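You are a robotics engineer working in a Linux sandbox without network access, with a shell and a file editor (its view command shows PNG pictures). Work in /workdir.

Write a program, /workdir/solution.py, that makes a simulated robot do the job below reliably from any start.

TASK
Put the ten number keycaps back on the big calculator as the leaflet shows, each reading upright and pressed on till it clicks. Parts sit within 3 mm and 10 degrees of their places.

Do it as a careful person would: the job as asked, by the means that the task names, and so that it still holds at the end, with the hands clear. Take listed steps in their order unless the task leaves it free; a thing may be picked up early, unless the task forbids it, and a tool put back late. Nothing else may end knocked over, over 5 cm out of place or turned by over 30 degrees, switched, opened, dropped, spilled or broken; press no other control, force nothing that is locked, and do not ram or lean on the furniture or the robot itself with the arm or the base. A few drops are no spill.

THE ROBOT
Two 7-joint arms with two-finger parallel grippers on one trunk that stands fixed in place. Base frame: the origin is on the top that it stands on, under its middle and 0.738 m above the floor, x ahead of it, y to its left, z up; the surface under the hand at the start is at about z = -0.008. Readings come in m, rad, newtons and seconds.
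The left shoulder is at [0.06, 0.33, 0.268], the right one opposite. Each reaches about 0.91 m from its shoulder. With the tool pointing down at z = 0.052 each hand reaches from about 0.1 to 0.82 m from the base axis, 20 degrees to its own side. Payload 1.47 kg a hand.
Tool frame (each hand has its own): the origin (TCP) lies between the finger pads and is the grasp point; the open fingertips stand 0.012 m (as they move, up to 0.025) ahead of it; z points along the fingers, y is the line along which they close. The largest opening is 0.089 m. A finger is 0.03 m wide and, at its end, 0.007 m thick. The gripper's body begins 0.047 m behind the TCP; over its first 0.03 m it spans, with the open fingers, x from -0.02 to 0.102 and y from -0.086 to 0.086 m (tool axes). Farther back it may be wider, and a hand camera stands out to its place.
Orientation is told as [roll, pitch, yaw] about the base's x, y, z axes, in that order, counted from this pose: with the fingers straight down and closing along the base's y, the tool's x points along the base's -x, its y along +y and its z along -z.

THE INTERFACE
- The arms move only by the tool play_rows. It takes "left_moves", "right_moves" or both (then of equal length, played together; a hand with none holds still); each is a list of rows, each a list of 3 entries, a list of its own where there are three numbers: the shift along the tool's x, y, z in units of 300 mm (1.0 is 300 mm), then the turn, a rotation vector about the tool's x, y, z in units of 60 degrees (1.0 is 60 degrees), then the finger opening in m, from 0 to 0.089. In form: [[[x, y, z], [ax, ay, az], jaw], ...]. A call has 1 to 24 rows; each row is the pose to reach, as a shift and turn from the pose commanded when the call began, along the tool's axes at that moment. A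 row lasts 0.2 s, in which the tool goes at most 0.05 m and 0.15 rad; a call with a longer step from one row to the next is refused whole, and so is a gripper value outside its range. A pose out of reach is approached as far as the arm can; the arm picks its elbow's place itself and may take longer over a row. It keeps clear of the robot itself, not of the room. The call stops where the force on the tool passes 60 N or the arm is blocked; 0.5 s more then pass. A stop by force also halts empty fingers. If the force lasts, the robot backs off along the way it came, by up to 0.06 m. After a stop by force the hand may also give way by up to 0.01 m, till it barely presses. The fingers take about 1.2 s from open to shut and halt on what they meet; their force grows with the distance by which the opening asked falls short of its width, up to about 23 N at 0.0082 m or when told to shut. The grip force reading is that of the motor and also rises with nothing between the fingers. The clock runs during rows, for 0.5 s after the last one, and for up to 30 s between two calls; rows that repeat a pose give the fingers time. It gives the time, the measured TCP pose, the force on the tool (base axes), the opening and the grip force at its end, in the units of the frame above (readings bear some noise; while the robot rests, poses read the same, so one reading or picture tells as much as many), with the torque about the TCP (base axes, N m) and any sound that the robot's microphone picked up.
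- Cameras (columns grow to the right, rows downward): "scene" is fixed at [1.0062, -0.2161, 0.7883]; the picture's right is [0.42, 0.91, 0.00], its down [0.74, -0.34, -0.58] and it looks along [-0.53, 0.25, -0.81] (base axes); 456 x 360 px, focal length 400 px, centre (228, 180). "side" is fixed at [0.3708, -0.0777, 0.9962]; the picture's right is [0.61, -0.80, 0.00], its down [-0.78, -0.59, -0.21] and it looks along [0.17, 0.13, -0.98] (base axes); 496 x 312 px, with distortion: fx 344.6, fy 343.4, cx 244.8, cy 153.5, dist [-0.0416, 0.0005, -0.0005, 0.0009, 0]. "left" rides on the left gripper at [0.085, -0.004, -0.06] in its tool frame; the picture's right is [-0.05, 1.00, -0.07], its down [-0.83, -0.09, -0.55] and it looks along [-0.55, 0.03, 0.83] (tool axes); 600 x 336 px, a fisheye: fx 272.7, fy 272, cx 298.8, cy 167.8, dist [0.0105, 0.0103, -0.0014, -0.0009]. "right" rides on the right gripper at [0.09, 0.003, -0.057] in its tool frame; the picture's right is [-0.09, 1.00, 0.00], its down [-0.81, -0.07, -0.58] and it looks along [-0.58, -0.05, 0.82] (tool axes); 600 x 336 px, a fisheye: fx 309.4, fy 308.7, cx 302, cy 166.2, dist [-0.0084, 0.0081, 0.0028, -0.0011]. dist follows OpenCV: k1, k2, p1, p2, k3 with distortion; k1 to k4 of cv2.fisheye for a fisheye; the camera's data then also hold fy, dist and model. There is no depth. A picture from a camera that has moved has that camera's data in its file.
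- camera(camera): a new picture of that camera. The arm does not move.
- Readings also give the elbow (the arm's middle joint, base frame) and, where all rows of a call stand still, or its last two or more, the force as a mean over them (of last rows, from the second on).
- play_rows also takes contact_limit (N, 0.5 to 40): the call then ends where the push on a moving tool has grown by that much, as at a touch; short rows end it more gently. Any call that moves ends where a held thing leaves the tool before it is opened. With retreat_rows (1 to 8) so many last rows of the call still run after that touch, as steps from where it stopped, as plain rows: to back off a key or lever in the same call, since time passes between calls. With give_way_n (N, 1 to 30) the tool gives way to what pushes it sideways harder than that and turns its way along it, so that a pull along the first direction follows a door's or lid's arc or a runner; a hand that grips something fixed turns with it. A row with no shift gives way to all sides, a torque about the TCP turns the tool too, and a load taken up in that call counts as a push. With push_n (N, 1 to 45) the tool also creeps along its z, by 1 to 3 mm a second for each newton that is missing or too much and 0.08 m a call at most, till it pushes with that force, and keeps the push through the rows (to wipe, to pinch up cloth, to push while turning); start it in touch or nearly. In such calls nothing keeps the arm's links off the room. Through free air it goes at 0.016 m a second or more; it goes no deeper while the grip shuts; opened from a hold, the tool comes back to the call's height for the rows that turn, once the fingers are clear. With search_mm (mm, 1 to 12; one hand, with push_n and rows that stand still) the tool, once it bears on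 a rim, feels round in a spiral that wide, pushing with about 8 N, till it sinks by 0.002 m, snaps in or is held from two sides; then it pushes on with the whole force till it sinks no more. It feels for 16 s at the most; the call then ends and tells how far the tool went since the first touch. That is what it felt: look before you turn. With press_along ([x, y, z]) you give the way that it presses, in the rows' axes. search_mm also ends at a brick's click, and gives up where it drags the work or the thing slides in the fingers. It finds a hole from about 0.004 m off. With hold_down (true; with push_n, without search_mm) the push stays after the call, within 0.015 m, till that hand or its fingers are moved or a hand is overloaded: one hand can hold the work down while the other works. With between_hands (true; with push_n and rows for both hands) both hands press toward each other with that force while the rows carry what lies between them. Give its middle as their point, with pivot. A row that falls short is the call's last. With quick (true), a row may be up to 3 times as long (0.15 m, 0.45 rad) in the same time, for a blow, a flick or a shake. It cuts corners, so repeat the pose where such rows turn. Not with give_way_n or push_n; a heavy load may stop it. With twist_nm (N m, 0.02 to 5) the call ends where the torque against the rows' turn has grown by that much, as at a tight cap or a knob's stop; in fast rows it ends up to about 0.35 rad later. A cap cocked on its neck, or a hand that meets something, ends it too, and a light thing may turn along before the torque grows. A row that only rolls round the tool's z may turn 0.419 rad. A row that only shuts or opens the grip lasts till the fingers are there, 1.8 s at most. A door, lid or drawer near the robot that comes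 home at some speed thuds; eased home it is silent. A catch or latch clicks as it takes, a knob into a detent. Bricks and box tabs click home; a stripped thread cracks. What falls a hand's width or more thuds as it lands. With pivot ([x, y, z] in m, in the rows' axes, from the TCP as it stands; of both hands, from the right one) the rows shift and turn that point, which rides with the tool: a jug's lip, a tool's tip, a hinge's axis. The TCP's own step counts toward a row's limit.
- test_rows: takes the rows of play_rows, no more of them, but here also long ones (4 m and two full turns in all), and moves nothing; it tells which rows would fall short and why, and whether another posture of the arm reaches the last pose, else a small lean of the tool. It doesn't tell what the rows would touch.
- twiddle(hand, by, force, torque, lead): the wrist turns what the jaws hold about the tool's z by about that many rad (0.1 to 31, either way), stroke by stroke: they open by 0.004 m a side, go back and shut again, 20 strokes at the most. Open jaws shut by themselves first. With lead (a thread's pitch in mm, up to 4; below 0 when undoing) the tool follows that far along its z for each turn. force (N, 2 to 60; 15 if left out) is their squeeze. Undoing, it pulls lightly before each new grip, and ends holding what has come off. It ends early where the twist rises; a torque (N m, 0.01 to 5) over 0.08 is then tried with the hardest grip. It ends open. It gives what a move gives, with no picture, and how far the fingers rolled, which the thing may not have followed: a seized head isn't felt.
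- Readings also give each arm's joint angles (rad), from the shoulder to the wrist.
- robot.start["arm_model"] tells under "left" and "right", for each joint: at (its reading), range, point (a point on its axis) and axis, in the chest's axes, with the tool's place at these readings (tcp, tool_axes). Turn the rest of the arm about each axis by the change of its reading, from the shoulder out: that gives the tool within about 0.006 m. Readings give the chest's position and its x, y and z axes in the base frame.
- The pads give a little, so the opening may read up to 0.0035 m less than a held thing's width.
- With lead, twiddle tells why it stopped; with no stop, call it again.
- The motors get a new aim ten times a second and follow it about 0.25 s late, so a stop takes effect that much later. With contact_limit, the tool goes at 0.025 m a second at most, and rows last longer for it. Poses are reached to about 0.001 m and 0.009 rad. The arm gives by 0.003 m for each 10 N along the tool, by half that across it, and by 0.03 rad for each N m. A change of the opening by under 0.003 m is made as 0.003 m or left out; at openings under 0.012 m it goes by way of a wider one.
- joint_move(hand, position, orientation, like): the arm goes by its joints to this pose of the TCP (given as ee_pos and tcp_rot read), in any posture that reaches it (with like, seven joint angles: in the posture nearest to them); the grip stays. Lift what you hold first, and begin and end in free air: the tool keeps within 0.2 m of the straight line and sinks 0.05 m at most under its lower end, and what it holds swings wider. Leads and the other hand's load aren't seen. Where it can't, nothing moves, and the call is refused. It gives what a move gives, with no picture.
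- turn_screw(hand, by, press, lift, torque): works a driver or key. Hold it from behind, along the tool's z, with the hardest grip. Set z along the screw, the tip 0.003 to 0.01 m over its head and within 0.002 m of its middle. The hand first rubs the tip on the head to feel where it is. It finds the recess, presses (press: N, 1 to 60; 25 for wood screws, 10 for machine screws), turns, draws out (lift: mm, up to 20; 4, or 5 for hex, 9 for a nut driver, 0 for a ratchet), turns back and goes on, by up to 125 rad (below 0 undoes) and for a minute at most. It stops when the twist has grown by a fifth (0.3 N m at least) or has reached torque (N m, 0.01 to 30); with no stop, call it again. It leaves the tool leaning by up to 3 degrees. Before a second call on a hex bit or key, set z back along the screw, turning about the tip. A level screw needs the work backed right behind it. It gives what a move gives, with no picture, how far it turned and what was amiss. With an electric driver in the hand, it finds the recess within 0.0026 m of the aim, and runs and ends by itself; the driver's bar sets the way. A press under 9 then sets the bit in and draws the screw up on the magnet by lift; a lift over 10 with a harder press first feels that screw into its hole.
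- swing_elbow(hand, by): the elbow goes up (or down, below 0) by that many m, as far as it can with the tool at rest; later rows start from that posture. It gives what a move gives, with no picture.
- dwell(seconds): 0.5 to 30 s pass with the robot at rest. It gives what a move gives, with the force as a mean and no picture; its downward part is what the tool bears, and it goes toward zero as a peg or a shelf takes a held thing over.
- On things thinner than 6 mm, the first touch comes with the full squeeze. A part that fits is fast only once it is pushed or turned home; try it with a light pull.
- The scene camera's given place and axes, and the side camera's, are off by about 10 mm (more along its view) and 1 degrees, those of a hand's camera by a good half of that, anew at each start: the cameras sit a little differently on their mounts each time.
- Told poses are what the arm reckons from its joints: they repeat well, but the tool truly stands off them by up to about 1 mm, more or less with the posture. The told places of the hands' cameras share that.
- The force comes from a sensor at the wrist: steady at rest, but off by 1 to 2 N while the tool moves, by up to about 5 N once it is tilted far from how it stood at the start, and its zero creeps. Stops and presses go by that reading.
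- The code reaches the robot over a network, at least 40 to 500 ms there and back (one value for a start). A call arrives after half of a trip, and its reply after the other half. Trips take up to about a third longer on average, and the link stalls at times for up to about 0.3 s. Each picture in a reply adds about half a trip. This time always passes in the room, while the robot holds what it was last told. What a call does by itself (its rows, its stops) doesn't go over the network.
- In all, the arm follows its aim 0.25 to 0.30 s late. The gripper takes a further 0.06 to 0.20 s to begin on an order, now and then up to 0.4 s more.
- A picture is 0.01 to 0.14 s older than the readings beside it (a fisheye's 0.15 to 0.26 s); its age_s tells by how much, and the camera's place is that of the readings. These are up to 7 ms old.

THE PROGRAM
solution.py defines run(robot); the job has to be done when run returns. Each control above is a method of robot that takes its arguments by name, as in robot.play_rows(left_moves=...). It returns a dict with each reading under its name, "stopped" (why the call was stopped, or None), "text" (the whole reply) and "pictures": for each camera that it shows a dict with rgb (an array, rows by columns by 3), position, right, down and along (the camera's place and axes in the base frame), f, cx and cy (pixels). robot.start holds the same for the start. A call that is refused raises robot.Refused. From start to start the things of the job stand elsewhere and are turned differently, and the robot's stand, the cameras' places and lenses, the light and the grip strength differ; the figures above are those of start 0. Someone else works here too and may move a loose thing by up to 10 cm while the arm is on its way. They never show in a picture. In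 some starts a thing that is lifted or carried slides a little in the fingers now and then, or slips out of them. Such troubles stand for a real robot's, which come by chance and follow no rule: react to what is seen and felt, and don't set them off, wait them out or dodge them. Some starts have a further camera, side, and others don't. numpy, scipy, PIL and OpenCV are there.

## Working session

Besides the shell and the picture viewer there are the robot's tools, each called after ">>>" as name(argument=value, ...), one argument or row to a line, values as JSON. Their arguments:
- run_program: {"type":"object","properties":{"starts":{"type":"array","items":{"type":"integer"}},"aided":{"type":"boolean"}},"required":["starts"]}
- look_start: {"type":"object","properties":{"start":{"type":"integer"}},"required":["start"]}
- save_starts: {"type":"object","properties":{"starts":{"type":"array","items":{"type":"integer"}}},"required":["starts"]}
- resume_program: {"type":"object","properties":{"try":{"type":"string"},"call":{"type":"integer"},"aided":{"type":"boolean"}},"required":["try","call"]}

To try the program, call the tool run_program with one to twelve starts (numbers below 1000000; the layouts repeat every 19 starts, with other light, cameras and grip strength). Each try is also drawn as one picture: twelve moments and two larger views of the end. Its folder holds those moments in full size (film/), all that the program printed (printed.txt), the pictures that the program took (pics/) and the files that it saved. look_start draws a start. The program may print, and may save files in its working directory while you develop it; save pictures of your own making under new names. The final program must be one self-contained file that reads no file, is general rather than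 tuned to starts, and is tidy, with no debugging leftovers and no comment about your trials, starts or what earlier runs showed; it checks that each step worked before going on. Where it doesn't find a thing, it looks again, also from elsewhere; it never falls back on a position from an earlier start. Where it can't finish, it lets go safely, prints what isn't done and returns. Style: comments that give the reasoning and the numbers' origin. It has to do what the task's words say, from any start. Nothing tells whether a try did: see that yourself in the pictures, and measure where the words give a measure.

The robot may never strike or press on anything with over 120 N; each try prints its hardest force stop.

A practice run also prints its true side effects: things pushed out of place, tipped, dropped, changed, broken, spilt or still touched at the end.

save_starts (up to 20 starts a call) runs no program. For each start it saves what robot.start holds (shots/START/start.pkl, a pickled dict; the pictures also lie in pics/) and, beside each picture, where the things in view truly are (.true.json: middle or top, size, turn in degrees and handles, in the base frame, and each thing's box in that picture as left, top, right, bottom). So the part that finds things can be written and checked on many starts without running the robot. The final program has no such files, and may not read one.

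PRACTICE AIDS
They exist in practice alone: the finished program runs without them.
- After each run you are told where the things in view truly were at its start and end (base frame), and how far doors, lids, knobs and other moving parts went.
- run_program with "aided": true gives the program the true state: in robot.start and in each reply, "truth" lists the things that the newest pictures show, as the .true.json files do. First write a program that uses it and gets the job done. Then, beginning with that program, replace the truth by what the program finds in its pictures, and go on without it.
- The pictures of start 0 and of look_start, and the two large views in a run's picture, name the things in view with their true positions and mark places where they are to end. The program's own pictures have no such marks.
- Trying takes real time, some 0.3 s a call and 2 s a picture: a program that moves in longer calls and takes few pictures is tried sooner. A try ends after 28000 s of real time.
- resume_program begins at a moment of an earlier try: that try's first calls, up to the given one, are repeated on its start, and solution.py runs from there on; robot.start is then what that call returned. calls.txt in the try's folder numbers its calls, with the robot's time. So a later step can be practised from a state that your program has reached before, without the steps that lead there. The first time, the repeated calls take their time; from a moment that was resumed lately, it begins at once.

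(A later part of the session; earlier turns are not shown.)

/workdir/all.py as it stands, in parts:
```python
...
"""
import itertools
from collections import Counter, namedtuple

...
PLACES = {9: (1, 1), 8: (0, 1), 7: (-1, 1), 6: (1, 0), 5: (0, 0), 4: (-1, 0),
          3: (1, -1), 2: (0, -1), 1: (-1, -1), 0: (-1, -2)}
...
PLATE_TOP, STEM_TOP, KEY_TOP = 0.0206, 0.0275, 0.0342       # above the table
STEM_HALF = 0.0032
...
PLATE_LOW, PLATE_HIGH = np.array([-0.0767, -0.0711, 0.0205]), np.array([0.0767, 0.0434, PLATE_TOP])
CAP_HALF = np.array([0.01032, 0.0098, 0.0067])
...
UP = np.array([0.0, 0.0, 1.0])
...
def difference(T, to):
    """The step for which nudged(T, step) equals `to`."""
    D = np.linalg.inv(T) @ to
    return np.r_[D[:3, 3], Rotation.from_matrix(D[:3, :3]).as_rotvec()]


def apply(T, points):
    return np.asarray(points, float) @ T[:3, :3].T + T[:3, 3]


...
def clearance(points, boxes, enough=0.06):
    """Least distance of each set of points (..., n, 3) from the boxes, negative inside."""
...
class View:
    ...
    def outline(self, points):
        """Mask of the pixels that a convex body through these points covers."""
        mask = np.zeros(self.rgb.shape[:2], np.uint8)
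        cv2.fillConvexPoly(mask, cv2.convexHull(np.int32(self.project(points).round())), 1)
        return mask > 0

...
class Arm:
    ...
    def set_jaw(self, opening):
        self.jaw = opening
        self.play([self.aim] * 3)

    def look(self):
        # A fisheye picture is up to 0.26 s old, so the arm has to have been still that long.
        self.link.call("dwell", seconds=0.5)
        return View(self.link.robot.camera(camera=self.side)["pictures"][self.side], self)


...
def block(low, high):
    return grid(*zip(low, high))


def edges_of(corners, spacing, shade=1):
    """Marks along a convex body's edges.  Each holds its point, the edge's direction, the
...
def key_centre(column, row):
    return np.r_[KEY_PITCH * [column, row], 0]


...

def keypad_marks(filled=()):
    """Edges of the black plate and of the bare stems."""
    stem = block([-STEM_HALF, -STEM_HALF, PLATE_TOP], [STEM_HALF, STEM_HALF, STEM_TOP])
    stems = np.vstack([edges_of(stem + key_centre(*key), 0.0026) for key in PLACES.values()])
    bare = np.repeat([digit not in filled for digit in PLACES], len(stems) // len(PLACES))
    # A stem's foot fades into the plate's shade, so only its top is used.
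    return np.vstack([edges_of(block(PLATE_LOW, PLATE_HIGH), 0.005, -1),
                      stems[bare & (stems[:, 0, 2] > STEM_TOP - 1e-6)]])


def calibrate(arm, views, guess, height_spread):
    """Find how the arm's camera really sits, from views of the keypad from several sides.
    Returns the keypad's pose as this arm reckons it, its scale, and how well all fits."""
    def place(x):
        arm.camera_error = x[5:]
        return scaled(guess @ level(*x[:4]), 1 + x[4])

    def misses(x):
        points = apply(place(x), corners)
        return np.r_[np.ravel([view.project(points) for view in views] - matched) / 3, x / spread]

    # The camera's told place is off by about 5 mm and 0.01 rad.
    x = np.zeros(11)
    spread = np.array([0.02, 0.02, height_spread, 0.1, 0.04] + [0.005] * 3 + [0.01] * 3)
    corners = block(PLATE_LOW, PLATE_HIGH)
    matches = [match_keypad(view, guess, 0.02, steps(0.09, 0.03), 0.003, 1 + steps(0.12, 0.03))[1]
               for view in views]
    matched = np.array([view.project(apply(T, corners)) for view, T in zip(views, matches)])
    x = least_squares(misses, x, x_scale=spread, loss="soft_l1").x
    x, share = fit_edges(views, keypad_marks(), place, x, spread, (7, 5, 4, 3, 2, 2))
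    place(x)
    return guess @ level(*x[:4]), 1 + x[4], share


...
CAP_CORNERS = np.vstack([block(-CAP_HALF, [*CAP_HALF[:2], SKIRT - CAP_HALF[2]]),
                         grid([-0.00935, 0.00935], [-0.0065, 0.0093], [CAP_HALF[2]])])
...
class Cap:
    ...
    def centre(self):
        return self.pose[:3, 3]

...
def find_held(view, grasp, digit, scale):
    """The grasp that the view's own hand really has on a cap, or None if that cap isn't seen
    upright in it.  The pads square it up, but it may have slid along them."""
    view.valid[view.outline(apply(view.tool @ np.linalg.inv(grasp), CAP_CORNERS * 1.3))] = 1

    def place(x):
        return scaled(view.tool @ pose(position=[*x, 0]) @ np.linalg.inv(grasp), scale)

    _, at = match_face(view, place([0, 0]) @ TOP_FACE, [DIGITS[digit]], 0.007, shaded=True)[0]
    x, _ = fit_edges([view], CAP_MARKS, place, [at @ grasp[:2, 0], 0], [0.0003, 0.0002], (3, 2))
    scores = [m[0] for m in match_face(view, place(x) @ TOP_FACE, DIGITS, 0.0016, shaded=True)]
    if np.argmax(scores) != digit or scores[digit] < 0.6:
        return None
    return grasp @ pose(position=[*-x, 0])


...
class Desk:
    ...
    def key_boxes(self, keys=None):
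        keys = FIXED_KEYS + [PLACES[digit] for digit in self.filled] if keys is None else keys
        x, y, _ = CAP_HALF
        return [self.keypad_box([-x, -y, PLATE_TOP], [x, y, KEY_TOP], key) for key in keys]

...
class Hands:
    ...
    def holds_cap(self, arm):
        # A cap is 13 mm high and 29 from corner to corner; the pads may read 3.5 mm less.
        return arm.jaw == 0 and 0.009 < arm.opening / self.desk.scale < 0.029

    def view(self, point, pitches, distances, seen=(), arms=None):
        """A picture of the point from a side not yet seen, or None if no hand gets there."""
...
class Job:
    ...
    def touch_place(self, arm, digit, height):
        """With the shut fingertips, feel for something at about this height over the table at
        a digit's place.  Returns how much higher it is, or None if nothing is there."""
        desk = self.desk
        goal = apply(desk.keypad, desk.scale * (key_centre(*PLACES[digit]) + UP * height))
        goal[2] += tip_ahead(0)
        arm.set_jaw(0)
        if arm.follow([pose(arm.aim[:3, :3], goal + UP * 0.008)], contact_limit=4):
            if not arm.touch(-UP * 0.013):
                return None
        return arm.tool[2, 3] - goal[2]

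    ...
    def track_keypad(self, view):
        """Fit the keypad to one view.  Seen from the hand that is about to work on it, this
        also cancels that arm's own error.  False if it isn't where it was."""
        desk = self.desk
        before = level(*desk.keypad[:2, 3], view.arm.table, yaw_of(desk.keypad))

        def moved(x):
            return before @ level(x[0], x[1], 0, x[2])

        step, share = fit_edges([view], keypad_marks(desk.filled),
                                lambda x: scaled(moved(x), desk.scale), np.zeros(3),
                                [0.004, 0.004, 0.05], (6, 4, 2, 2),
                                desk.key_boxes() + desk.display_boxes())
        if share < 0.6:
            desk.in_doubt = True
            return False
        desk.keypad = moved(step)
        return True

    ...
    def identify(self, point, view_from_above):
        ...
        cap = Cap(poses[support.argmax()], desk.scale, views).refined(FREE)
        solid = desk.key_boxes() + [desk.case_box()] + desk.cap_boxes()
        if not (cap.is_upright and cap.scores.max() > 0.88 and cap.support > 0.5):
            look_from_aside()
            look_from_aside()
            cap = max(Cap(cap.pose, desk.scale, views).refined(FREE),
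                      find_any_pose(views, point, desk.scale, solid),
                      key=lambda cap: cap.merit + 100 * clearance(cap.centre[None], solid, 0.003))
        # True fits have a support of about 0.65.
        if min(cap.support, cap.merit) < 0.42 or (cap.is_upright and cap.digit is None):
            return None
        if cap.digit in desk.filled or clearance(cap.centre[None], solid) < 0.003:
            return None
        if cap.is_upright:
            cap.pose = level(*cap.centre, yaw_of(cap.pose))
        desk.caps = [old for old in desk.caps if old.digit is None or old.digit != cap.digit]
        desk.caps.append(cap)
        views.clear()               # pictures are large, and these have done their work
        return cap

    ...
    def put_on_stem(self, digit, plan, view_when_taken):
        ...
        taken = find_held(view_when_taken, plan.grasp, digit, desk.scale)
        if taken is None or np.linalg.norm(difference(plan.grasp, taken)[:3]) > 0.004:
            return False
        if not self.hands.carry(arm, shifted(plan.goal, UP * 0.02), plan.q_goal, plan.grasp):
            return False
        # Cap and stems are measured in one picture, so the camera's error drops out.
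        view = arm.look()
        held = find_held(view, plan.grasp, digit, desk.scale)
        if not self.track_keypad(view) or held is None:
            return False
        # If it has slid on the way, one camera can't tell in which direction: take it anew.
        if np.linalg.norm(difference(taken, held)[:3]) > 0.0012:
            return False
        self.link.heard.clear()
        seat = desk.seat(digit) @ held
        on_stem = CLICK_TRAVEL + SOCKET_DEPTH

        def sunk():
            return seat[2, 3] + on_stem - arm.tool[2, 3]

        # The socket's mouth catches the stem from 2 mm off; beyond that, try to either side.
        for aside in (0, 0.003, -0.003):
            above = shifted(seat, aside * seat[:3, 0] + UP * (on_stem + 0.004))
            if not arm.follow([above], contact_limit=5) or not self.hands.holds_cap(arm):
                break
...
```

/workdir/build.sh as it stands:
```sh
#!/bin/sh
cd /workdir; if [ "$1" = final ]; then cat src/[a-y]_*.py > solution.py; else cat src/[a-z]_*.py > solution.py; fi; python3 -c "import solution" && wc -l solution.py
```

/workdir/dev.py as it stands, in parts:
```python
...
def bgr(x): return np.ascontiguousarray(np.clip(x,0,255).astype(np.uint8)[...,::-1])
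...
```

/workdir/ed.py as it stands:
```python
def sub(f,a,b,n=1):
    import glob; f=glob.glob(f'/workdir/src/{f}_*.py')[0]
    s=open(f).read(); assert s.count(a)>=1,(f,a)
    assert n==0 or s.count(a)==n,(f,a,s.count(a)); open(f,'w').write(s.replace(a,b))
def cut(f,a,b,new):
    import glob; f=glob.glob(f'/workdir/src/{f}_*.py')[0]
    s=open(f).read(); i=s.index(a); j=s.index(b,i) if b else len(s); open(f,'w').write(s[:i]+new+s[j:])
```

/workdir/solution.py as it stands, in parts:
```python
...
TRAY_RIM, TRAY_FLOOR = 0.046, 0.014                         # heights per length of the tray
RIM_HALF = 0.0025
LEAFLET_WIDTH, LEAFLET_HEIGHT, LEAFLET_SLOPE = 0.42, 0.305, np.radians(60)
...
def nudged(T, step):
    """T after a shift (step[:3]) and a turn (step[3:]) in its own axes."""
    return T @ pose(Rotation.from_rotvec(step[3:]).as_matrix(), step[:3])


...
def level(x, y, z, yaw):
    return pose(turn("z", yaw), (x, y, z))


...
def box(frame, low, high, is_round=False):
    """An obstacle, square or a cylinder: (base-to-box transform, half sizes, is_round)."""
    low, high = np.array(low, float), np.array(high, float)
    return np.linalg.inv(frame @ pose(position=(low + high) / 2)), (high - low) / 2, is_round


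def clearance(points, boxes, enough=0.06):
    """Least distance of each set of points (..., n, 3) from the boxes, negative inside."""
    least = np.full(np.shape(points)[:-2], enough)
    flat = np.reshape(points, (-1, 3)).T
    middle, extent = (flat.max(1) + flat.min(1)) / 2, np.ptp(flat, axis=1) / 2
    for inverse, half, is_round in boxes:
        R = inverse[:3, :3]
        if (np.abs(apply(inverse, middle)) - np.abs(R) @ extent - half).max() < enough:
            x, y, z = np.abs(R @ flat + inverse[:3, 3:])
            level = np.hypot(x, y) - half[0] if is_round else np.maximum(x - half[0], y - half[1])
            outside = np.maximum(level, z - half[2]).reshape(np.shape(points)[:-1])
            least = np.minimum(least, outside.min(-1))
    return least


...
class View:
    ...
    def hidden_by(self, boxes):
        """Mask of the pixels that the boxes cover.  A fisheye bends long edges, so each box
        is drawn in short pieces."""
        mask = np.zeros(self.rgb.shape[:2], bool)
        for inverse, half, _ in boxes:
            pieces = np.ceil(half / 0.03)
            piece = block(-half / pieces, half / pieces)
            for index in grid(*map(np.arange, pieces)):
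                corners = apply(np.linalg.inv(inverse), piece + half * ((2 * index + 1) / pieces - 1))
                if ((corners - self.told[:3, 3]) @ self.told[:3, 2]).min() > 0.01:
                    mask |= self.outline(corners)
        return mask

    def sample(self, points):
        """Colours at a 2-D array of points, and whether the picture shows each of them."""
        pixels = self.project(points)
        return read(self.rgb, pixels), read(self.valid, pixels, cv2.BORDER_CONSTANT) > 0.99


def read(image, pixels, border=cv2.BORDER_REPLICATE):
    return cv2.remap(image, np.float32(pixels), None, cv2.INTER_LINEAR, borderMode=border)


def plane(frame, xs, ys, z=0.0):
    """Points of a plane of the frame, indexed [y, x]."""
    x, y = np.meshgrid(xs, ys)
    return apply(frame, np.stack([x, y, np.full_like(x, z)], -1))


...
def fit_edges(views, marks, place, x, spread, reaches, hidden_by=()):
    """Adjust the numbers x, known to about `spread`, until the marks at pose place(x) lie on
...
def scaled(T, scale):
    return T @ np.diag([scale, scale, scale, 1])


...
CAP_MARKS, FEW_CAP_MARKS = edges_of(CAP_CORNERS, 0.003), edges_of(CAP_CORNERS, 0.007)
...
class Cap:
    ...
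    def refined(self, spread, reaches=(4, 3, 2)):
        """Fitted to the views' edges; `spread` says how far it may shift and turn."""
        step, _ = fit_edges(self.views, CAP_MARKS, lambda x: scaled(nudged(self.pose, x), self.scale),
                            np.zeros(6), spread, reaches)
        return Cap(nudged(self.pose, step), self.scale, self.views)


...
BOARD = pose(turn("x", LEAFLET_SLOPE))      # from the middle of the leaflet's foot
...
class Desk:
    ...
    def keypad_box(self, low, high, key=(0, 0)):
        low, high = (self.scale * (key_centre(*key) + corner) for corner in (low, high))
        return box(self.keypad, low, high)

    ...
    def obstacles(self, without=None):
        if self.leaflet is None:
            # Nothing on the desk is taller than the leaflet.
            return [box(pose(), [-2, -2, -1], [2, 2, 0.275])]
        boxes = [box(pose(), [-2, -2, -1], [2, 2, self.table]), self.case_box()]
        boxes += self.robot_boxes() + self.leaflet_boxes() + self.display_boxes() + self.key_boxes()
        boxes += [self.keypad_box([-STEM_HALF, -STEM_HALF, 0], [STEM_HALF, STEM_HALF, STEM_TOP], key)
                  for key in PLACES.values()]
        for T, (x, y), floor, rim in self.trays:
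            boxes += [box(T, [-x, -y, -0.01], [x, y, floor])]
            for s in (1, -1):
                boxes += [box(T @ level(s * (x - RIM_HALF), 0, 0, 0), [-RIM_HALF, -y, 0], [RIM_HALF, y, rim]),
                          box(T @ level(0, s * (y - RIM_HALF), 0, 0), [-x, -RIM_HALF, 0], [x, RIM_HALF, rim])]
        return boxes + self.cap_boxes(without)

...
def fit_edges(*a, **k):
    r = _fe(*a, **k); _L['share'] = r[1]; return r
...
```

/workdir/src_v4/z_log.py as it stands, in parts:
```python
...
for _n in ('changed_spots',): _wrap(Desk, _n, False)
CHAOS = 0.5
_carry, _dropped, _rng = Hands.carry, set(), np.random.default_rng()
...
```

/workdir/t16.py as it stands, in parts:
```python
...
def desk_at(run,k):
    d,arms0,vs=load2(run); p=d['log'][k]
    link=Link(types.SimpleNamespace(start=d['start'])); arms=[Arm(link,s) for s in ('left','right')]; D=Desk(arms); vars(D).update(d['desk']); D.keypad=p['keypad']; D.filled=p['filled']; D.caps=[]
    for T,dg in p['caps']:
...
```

```bash
cd /workdir && python3 - <<'E'
from ed import *
cut('d','def keypad_marks(filled=()):','def calibrate(','''def keypad_marks(filled=()):
    """Edges of the black plate, the bare stems and the fitted caps."""
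    stem = block([-STEM_HALF, -STEM_HALF, PLATE_TOP], [STEM_HALF, STEM_HALF, STEM_TOP])
    stem, cap = edges_of(stem, 0.0026), edges_of(CAP_CORNERS + UP * (KEY_TOP - CAP_HALF[2]), 0.007)
    marks = [edges_of(block(PLATE_LOW, PLATE_HIGH), 0.005, -1)]
    for digit, key in PLACES.items():
        part = cap if digit in filled else stem
        # Its foot fades into the plate's shade, so only its top is used.
        top = part[part[:, 0, 2] > part[:, 0, 2].max() - 1e-6]
        top[:, 0] += key_centre(*key)
        marks.append(top)
    return np.vstack(marks)


''')
sub('a','import itertools\n','import copy\nimport itertools\n')
sub('e',"""    view.valid[view.outline(apply(view.tool @ np.linalg.inv(grasp), CAP_CORNERS * 1.3))] = 1
""","""    view = copy.copy(view)
    view.valid = np.ones_like(view.valid)           # the fingers' mask would cover its edges
""")
sub('i',"""        if not self.track_keypad(view) or held is None:
            return False
        # If it has slid on the way, one camera can't tell in which direction: take it anew.
        if np.linalg.norm(difference(taken, held)[:3]) > 0.0012:
            return False
""","""        # If it has slid on the way, one camera can't tell in which direction: take it anew.
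        if held is None or np.linalg.norm(difference(taken, held)[:3]) > 0.0012:
            return False
        view.valid[view.outline(apply(arm.tool @ np.linalg.inv(held), CAP_CORNERS * 1.08))] = 0
        if not self.track_keypad(view):
            return False
""")
sub('i',"""        if share < 0.6:
            desk.in_doubt = True""","""        # About 0.9 of the marks find an edge where it fits, 0.2 where it doesn't.
        if share < 0.56:
            desk.in_doubt = True""")
sub('i',"""        # True fits have a support of about 0.65.
        if min(cap.support, cap.merit) < 0.42 or (cap.is_upright and cap.digit is None):
            return None
        if cap.digit in desk.filled or clearance(cap.centre[None], solid) < 0.003:
            return None
""","""        # True fits have a support of about 0.65.  Keys lend their edges to false ones.
        from_keys = clearance(cap.centre[None], desk.key_boxes())
        if cap.support < 0.42 or cap.merit < (0.55 if from_keys < 0.015 else 0.42):
            return None
        if cap.digit in desk.filled or (cap.is_upright and cap.digit is None):
            return None
        if clearance(cap.centre[None], solid) < 0.001:
            return None
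""")
sub('b','''    def look(self):''','''    def grip(self):
        """Shut in steps, so that fingers that slip off a cap can't gather speed and flick it."""
        while self.jaw > 0.013 and self.opening < self.jaw + 0.002:
            self.set_jaw(self.jaw - 0.004)
        self.set_jaw(0)

    def look(self):''')
sub('i',"""        arm.set_jaw(0)
        return self.hands.holds_cap(arm)""","""        arm.grip()
        return self.hands.holds_cap(arm)""")
sub('z','CHAOS = 0.5','CHAOS = 0')
E
./build.sh; awk 'length>100{print FILENAME":"FNR": "length}' src/[a-y]_*.py
```

```text
1958 solution.py
src/a_head.py:234: 102
src/e_caps.py:89: 102
src/f_desk.py:94: 101
src/f_desk.py:99: 110
src/f_desk.py:100: 110
```

```bash
cd /workdir && python3 - <<'E'
from ed import *
sub('a',"""                corners = apply(np.linalg.inv(inverse), piece + half * ((2 * index + 1) / pieces - 1))
""","""                middle = half * ((2 * index + 1) / pieces - 1)
                corners = apply(np.linalg.inv(inverse), piece + middle)
""")
sub('a',"""            level = np.hypot(x, y) - half[0] if is_round else np.maximum(x - half[0], y - half[1])
            outside = np.maximum(level, z""","""            aside = np.hypot(x, y) - half[0] if is_round else np.maximum(x - half[0], y - half[1])
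            outside = np.maximum(aside, z""")
sub('e',"""        step, _ = fit_edges(self.views, CAP_MARKS, lambda x: scaled(nudged(self.pose, x), self.scale),
                            np.zeros(6), spread, reaches)
""","""        step, _ = fit_edges(self.views, CAP_MARKS,
                            lambda x: scaled(nudged(self.pose, x), self.scale),
                            np.zeros(6), spread, reaches)
""")
sub('f',"""        boxes += [self.keypad_box([-STEM_HALF, -STEM_HALF, 0], [STEM_HALF, STEM_HALF, STEM_TOP], key)
                  for key in PLACES.values()]
""","""        stem = [-STEM_HALF, -STEM_HALF, 0], [STEM_HALF, STEM_HALF, STEM_TOP]
        boxes += [self.keypad_box(*stem, key) for key in PLACES.values()]
""")
sub('f',"""            for s in (1, -1):
                boxes += [box(T @ level(s * (x - RIM_HALF), 0, 0, 0), [-RIM_HALF, -y, 0], [RIM_HALF, y, rim]),
                          box(T @ level(0, s * (y - RIM_HALF), 0, 0), [-x, -RIM_HALF, 0], [x, RIM_HALF, rim])]
""","""            for side in (T, T @ level(0, 0, 0, np.pi)):
                boxes += [box(side, [x - RIM_WIDTH, -y, 0], [x, y, rim]),
                          box(side, [-x, y - RIM_WIDTH, 0], [x, y, rim])]
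""")
sub('a',"RIM_HALF = 0.0025","RIM_WIDTH = 0.005")
E
grep -n RIM_HALF src/*.py; ./build.sh final; cat > unused.py <<'E'
import ast,collections
src=open('/workdir/solution.py').read(); t=ast.parse(src)
loads=collections.Counter(); stores=set()
for n in ast.walk(t):
    if isinstance(n,ast.Name): (loads.update([n.id]) if isinstance(n.ctx,ast.Load) else stores.add(n.id))
    if isinstance(n,ast.Attribute): (loads.update([n.attr]) if isinstance(n.ctx,ast.Load) else stores.add(n.attr))
    if isinstance(n,(ast.FunctionDef,ast.ClassDef)): stores.add(n.name)
    if isinstance(n,ast.alias): stores.add(n.asname or n.name)
    if isinstance(n,ast.arg): stores.add(n.arg)
print('unused',[s for s in stores if not loads[s]])
import builtins
print('undefined',{n.id for n in ast.walk(t) if isinstance(n,ast.Name) and n.id not in stores and not hasattr(builtins,n.id)})
for f in ast.walk(t):
    if isinstance(f,ast.FunctionDef):
        L={n.id for n in ast.walk(f) if isinstance(n,ast.Name) and isinstance(n.ctx,ast.Load)}
        S={n.id for n in ast.walk(f) if isinstance(n,ast.Name) and isinstance(n.ctx,ast.Store)}|{a.arg for a in f.args.args}
        if S-L-{'_','self'}: print(f.name,S-L-{'_','self'})
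print([ (i+1,len(l)) for i,l in enumerate(src.split('\n')) if len(l)>100 or l!=l.rstrip()])
E
python3 unused.py
cat > t33.py <<'E'
from t16 import *
ims=[]
for f in sorted(glob.glob('runs/030_*/log.pkl')+glob.glob('runs/025_*/log.pkl')):
    run=f.split('/')[1]; D,arms,vs=desk_at(run,20); B=D.leaflet@BOARD; c=apply(B,[0,.15,0]); best=None
    for k,p in enumerate(vs.d['log'][:60]):
        r=c-np.array(p['position']); d=np.linalg.norm(r); s=(-r@B[:3,2]/d)/d**2*(r@p['along']/d>0.5)
        if s<=0: continue
        v=vs[k]; col,sh=v.sample(plane(B,np.linspace(-.21,.21,40),np.linspace(.305,0,29))); s=min(s,12)*sh.mean()**6
        if best is None or s>best[0]: best=(s,k)
    col,sh=vs[best[1]].sample(plane(B,np.linspace(-.21,.21,480),np.linspace(.305,0,348))); ims.append(bgr(col*sh[...,None]))
cv2.imwrite('v/a.png',np.vstack([np.hstack(ims[k:k+4]) for k in range(0,16,4)]))
E
python3 t33.py
```

```text
1844 solution.py
unused ['_', '__init__']
undefined {'error'}
[]
```

View /workdir/v/a.png

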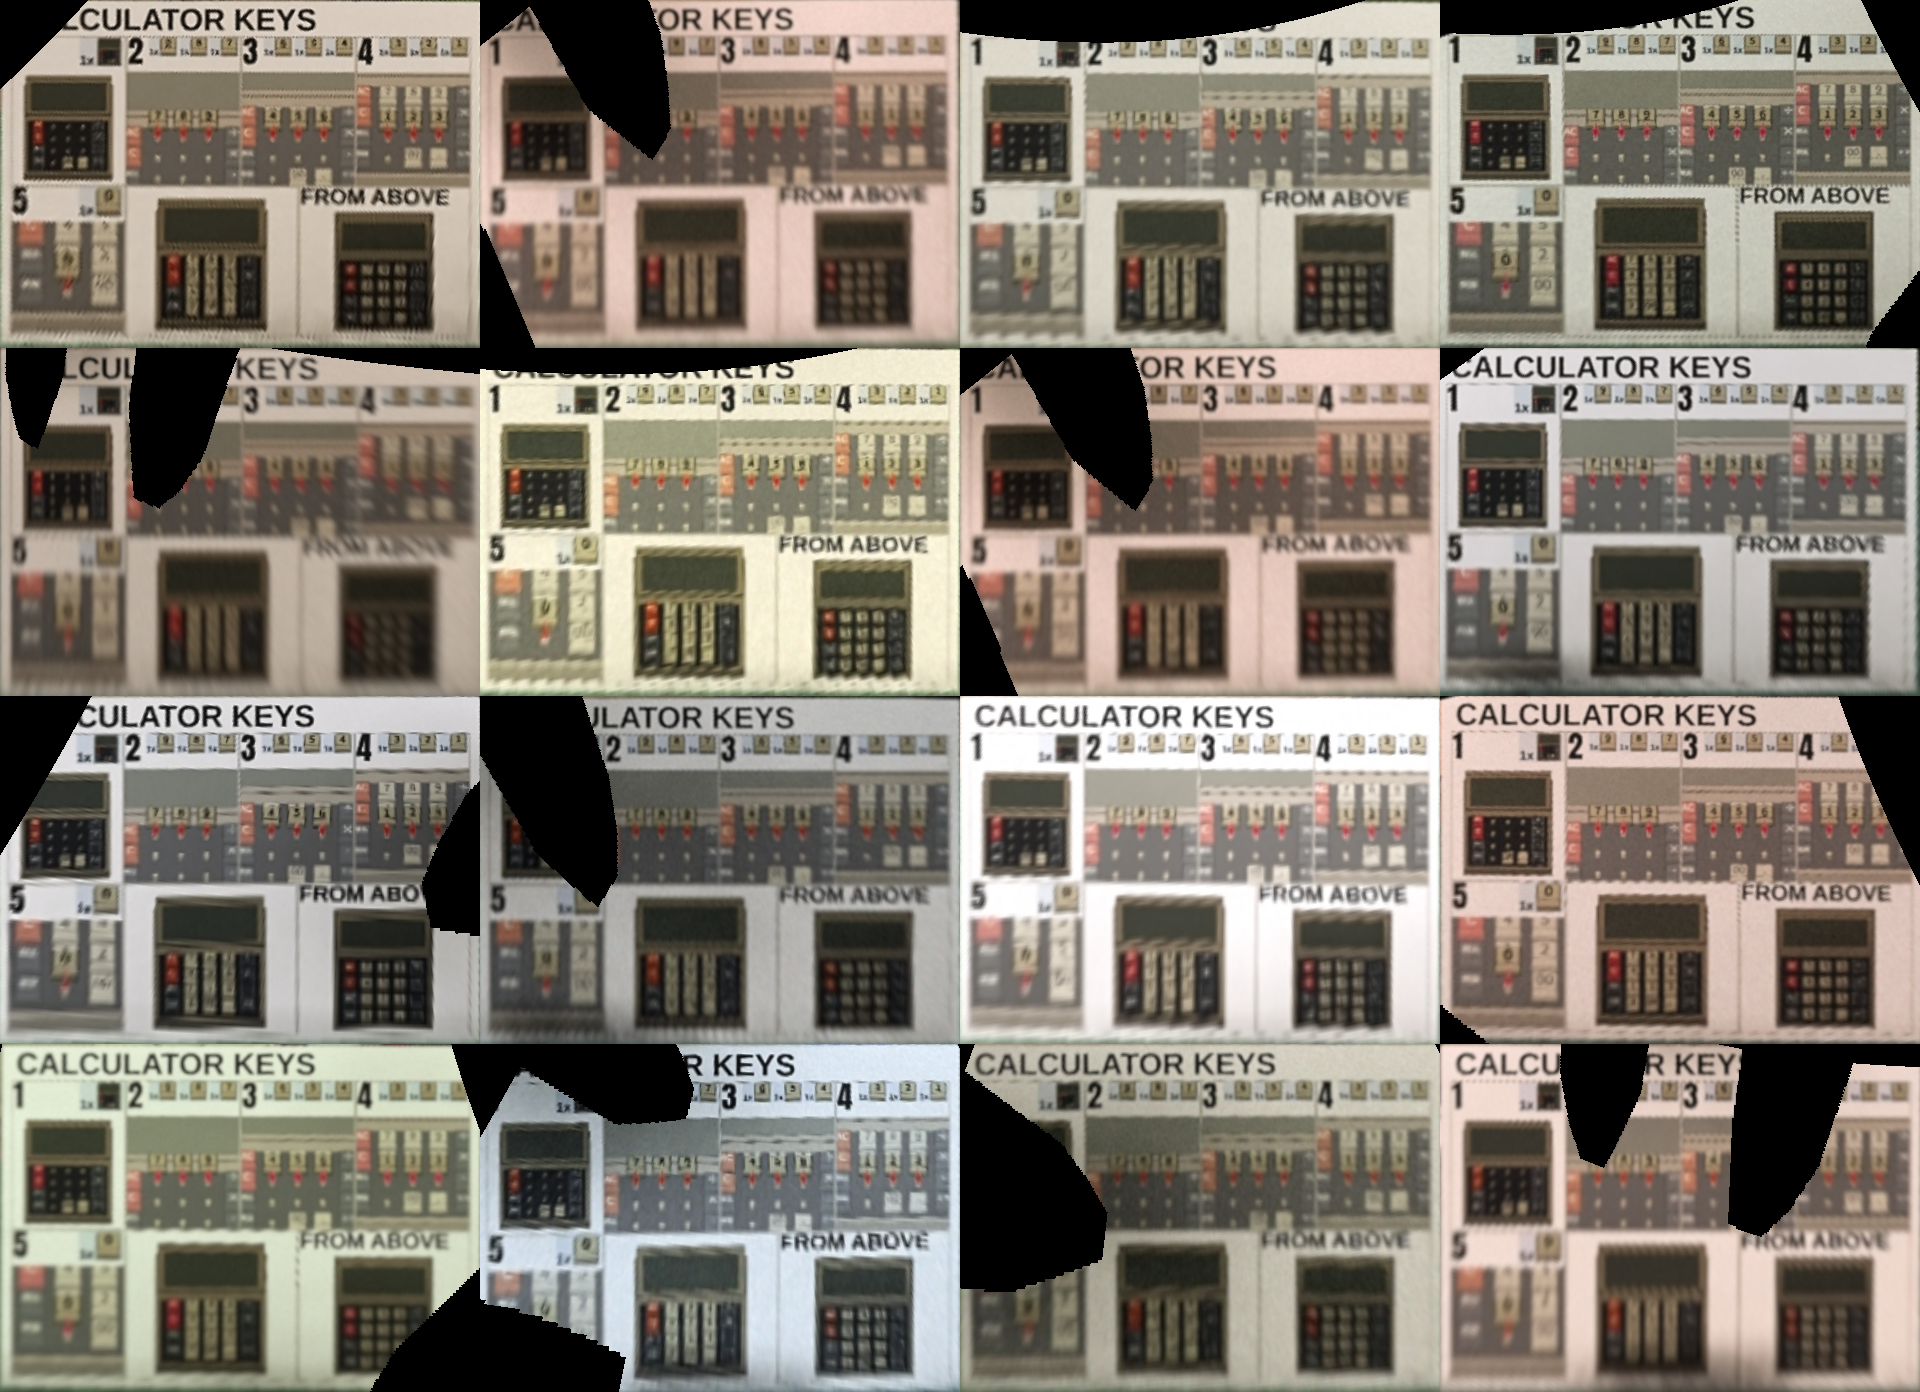

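```bash
cd /workdir && ./build.sh && python3 -c "print([(s,s%19) for s in (1000,2001,3002,4007,5012,6011,7019,8004,9015,10010,11002,12010)])"
```

```text
1960 solution.py
[(1000, 12), (2001, 6), (3002, 0), (4007, 17), (5012, 15), (6011, 7), (7019, 8), (8004, 5), (9015, 9), (10010, 16), (11002, 1), (12010, 2)]
```

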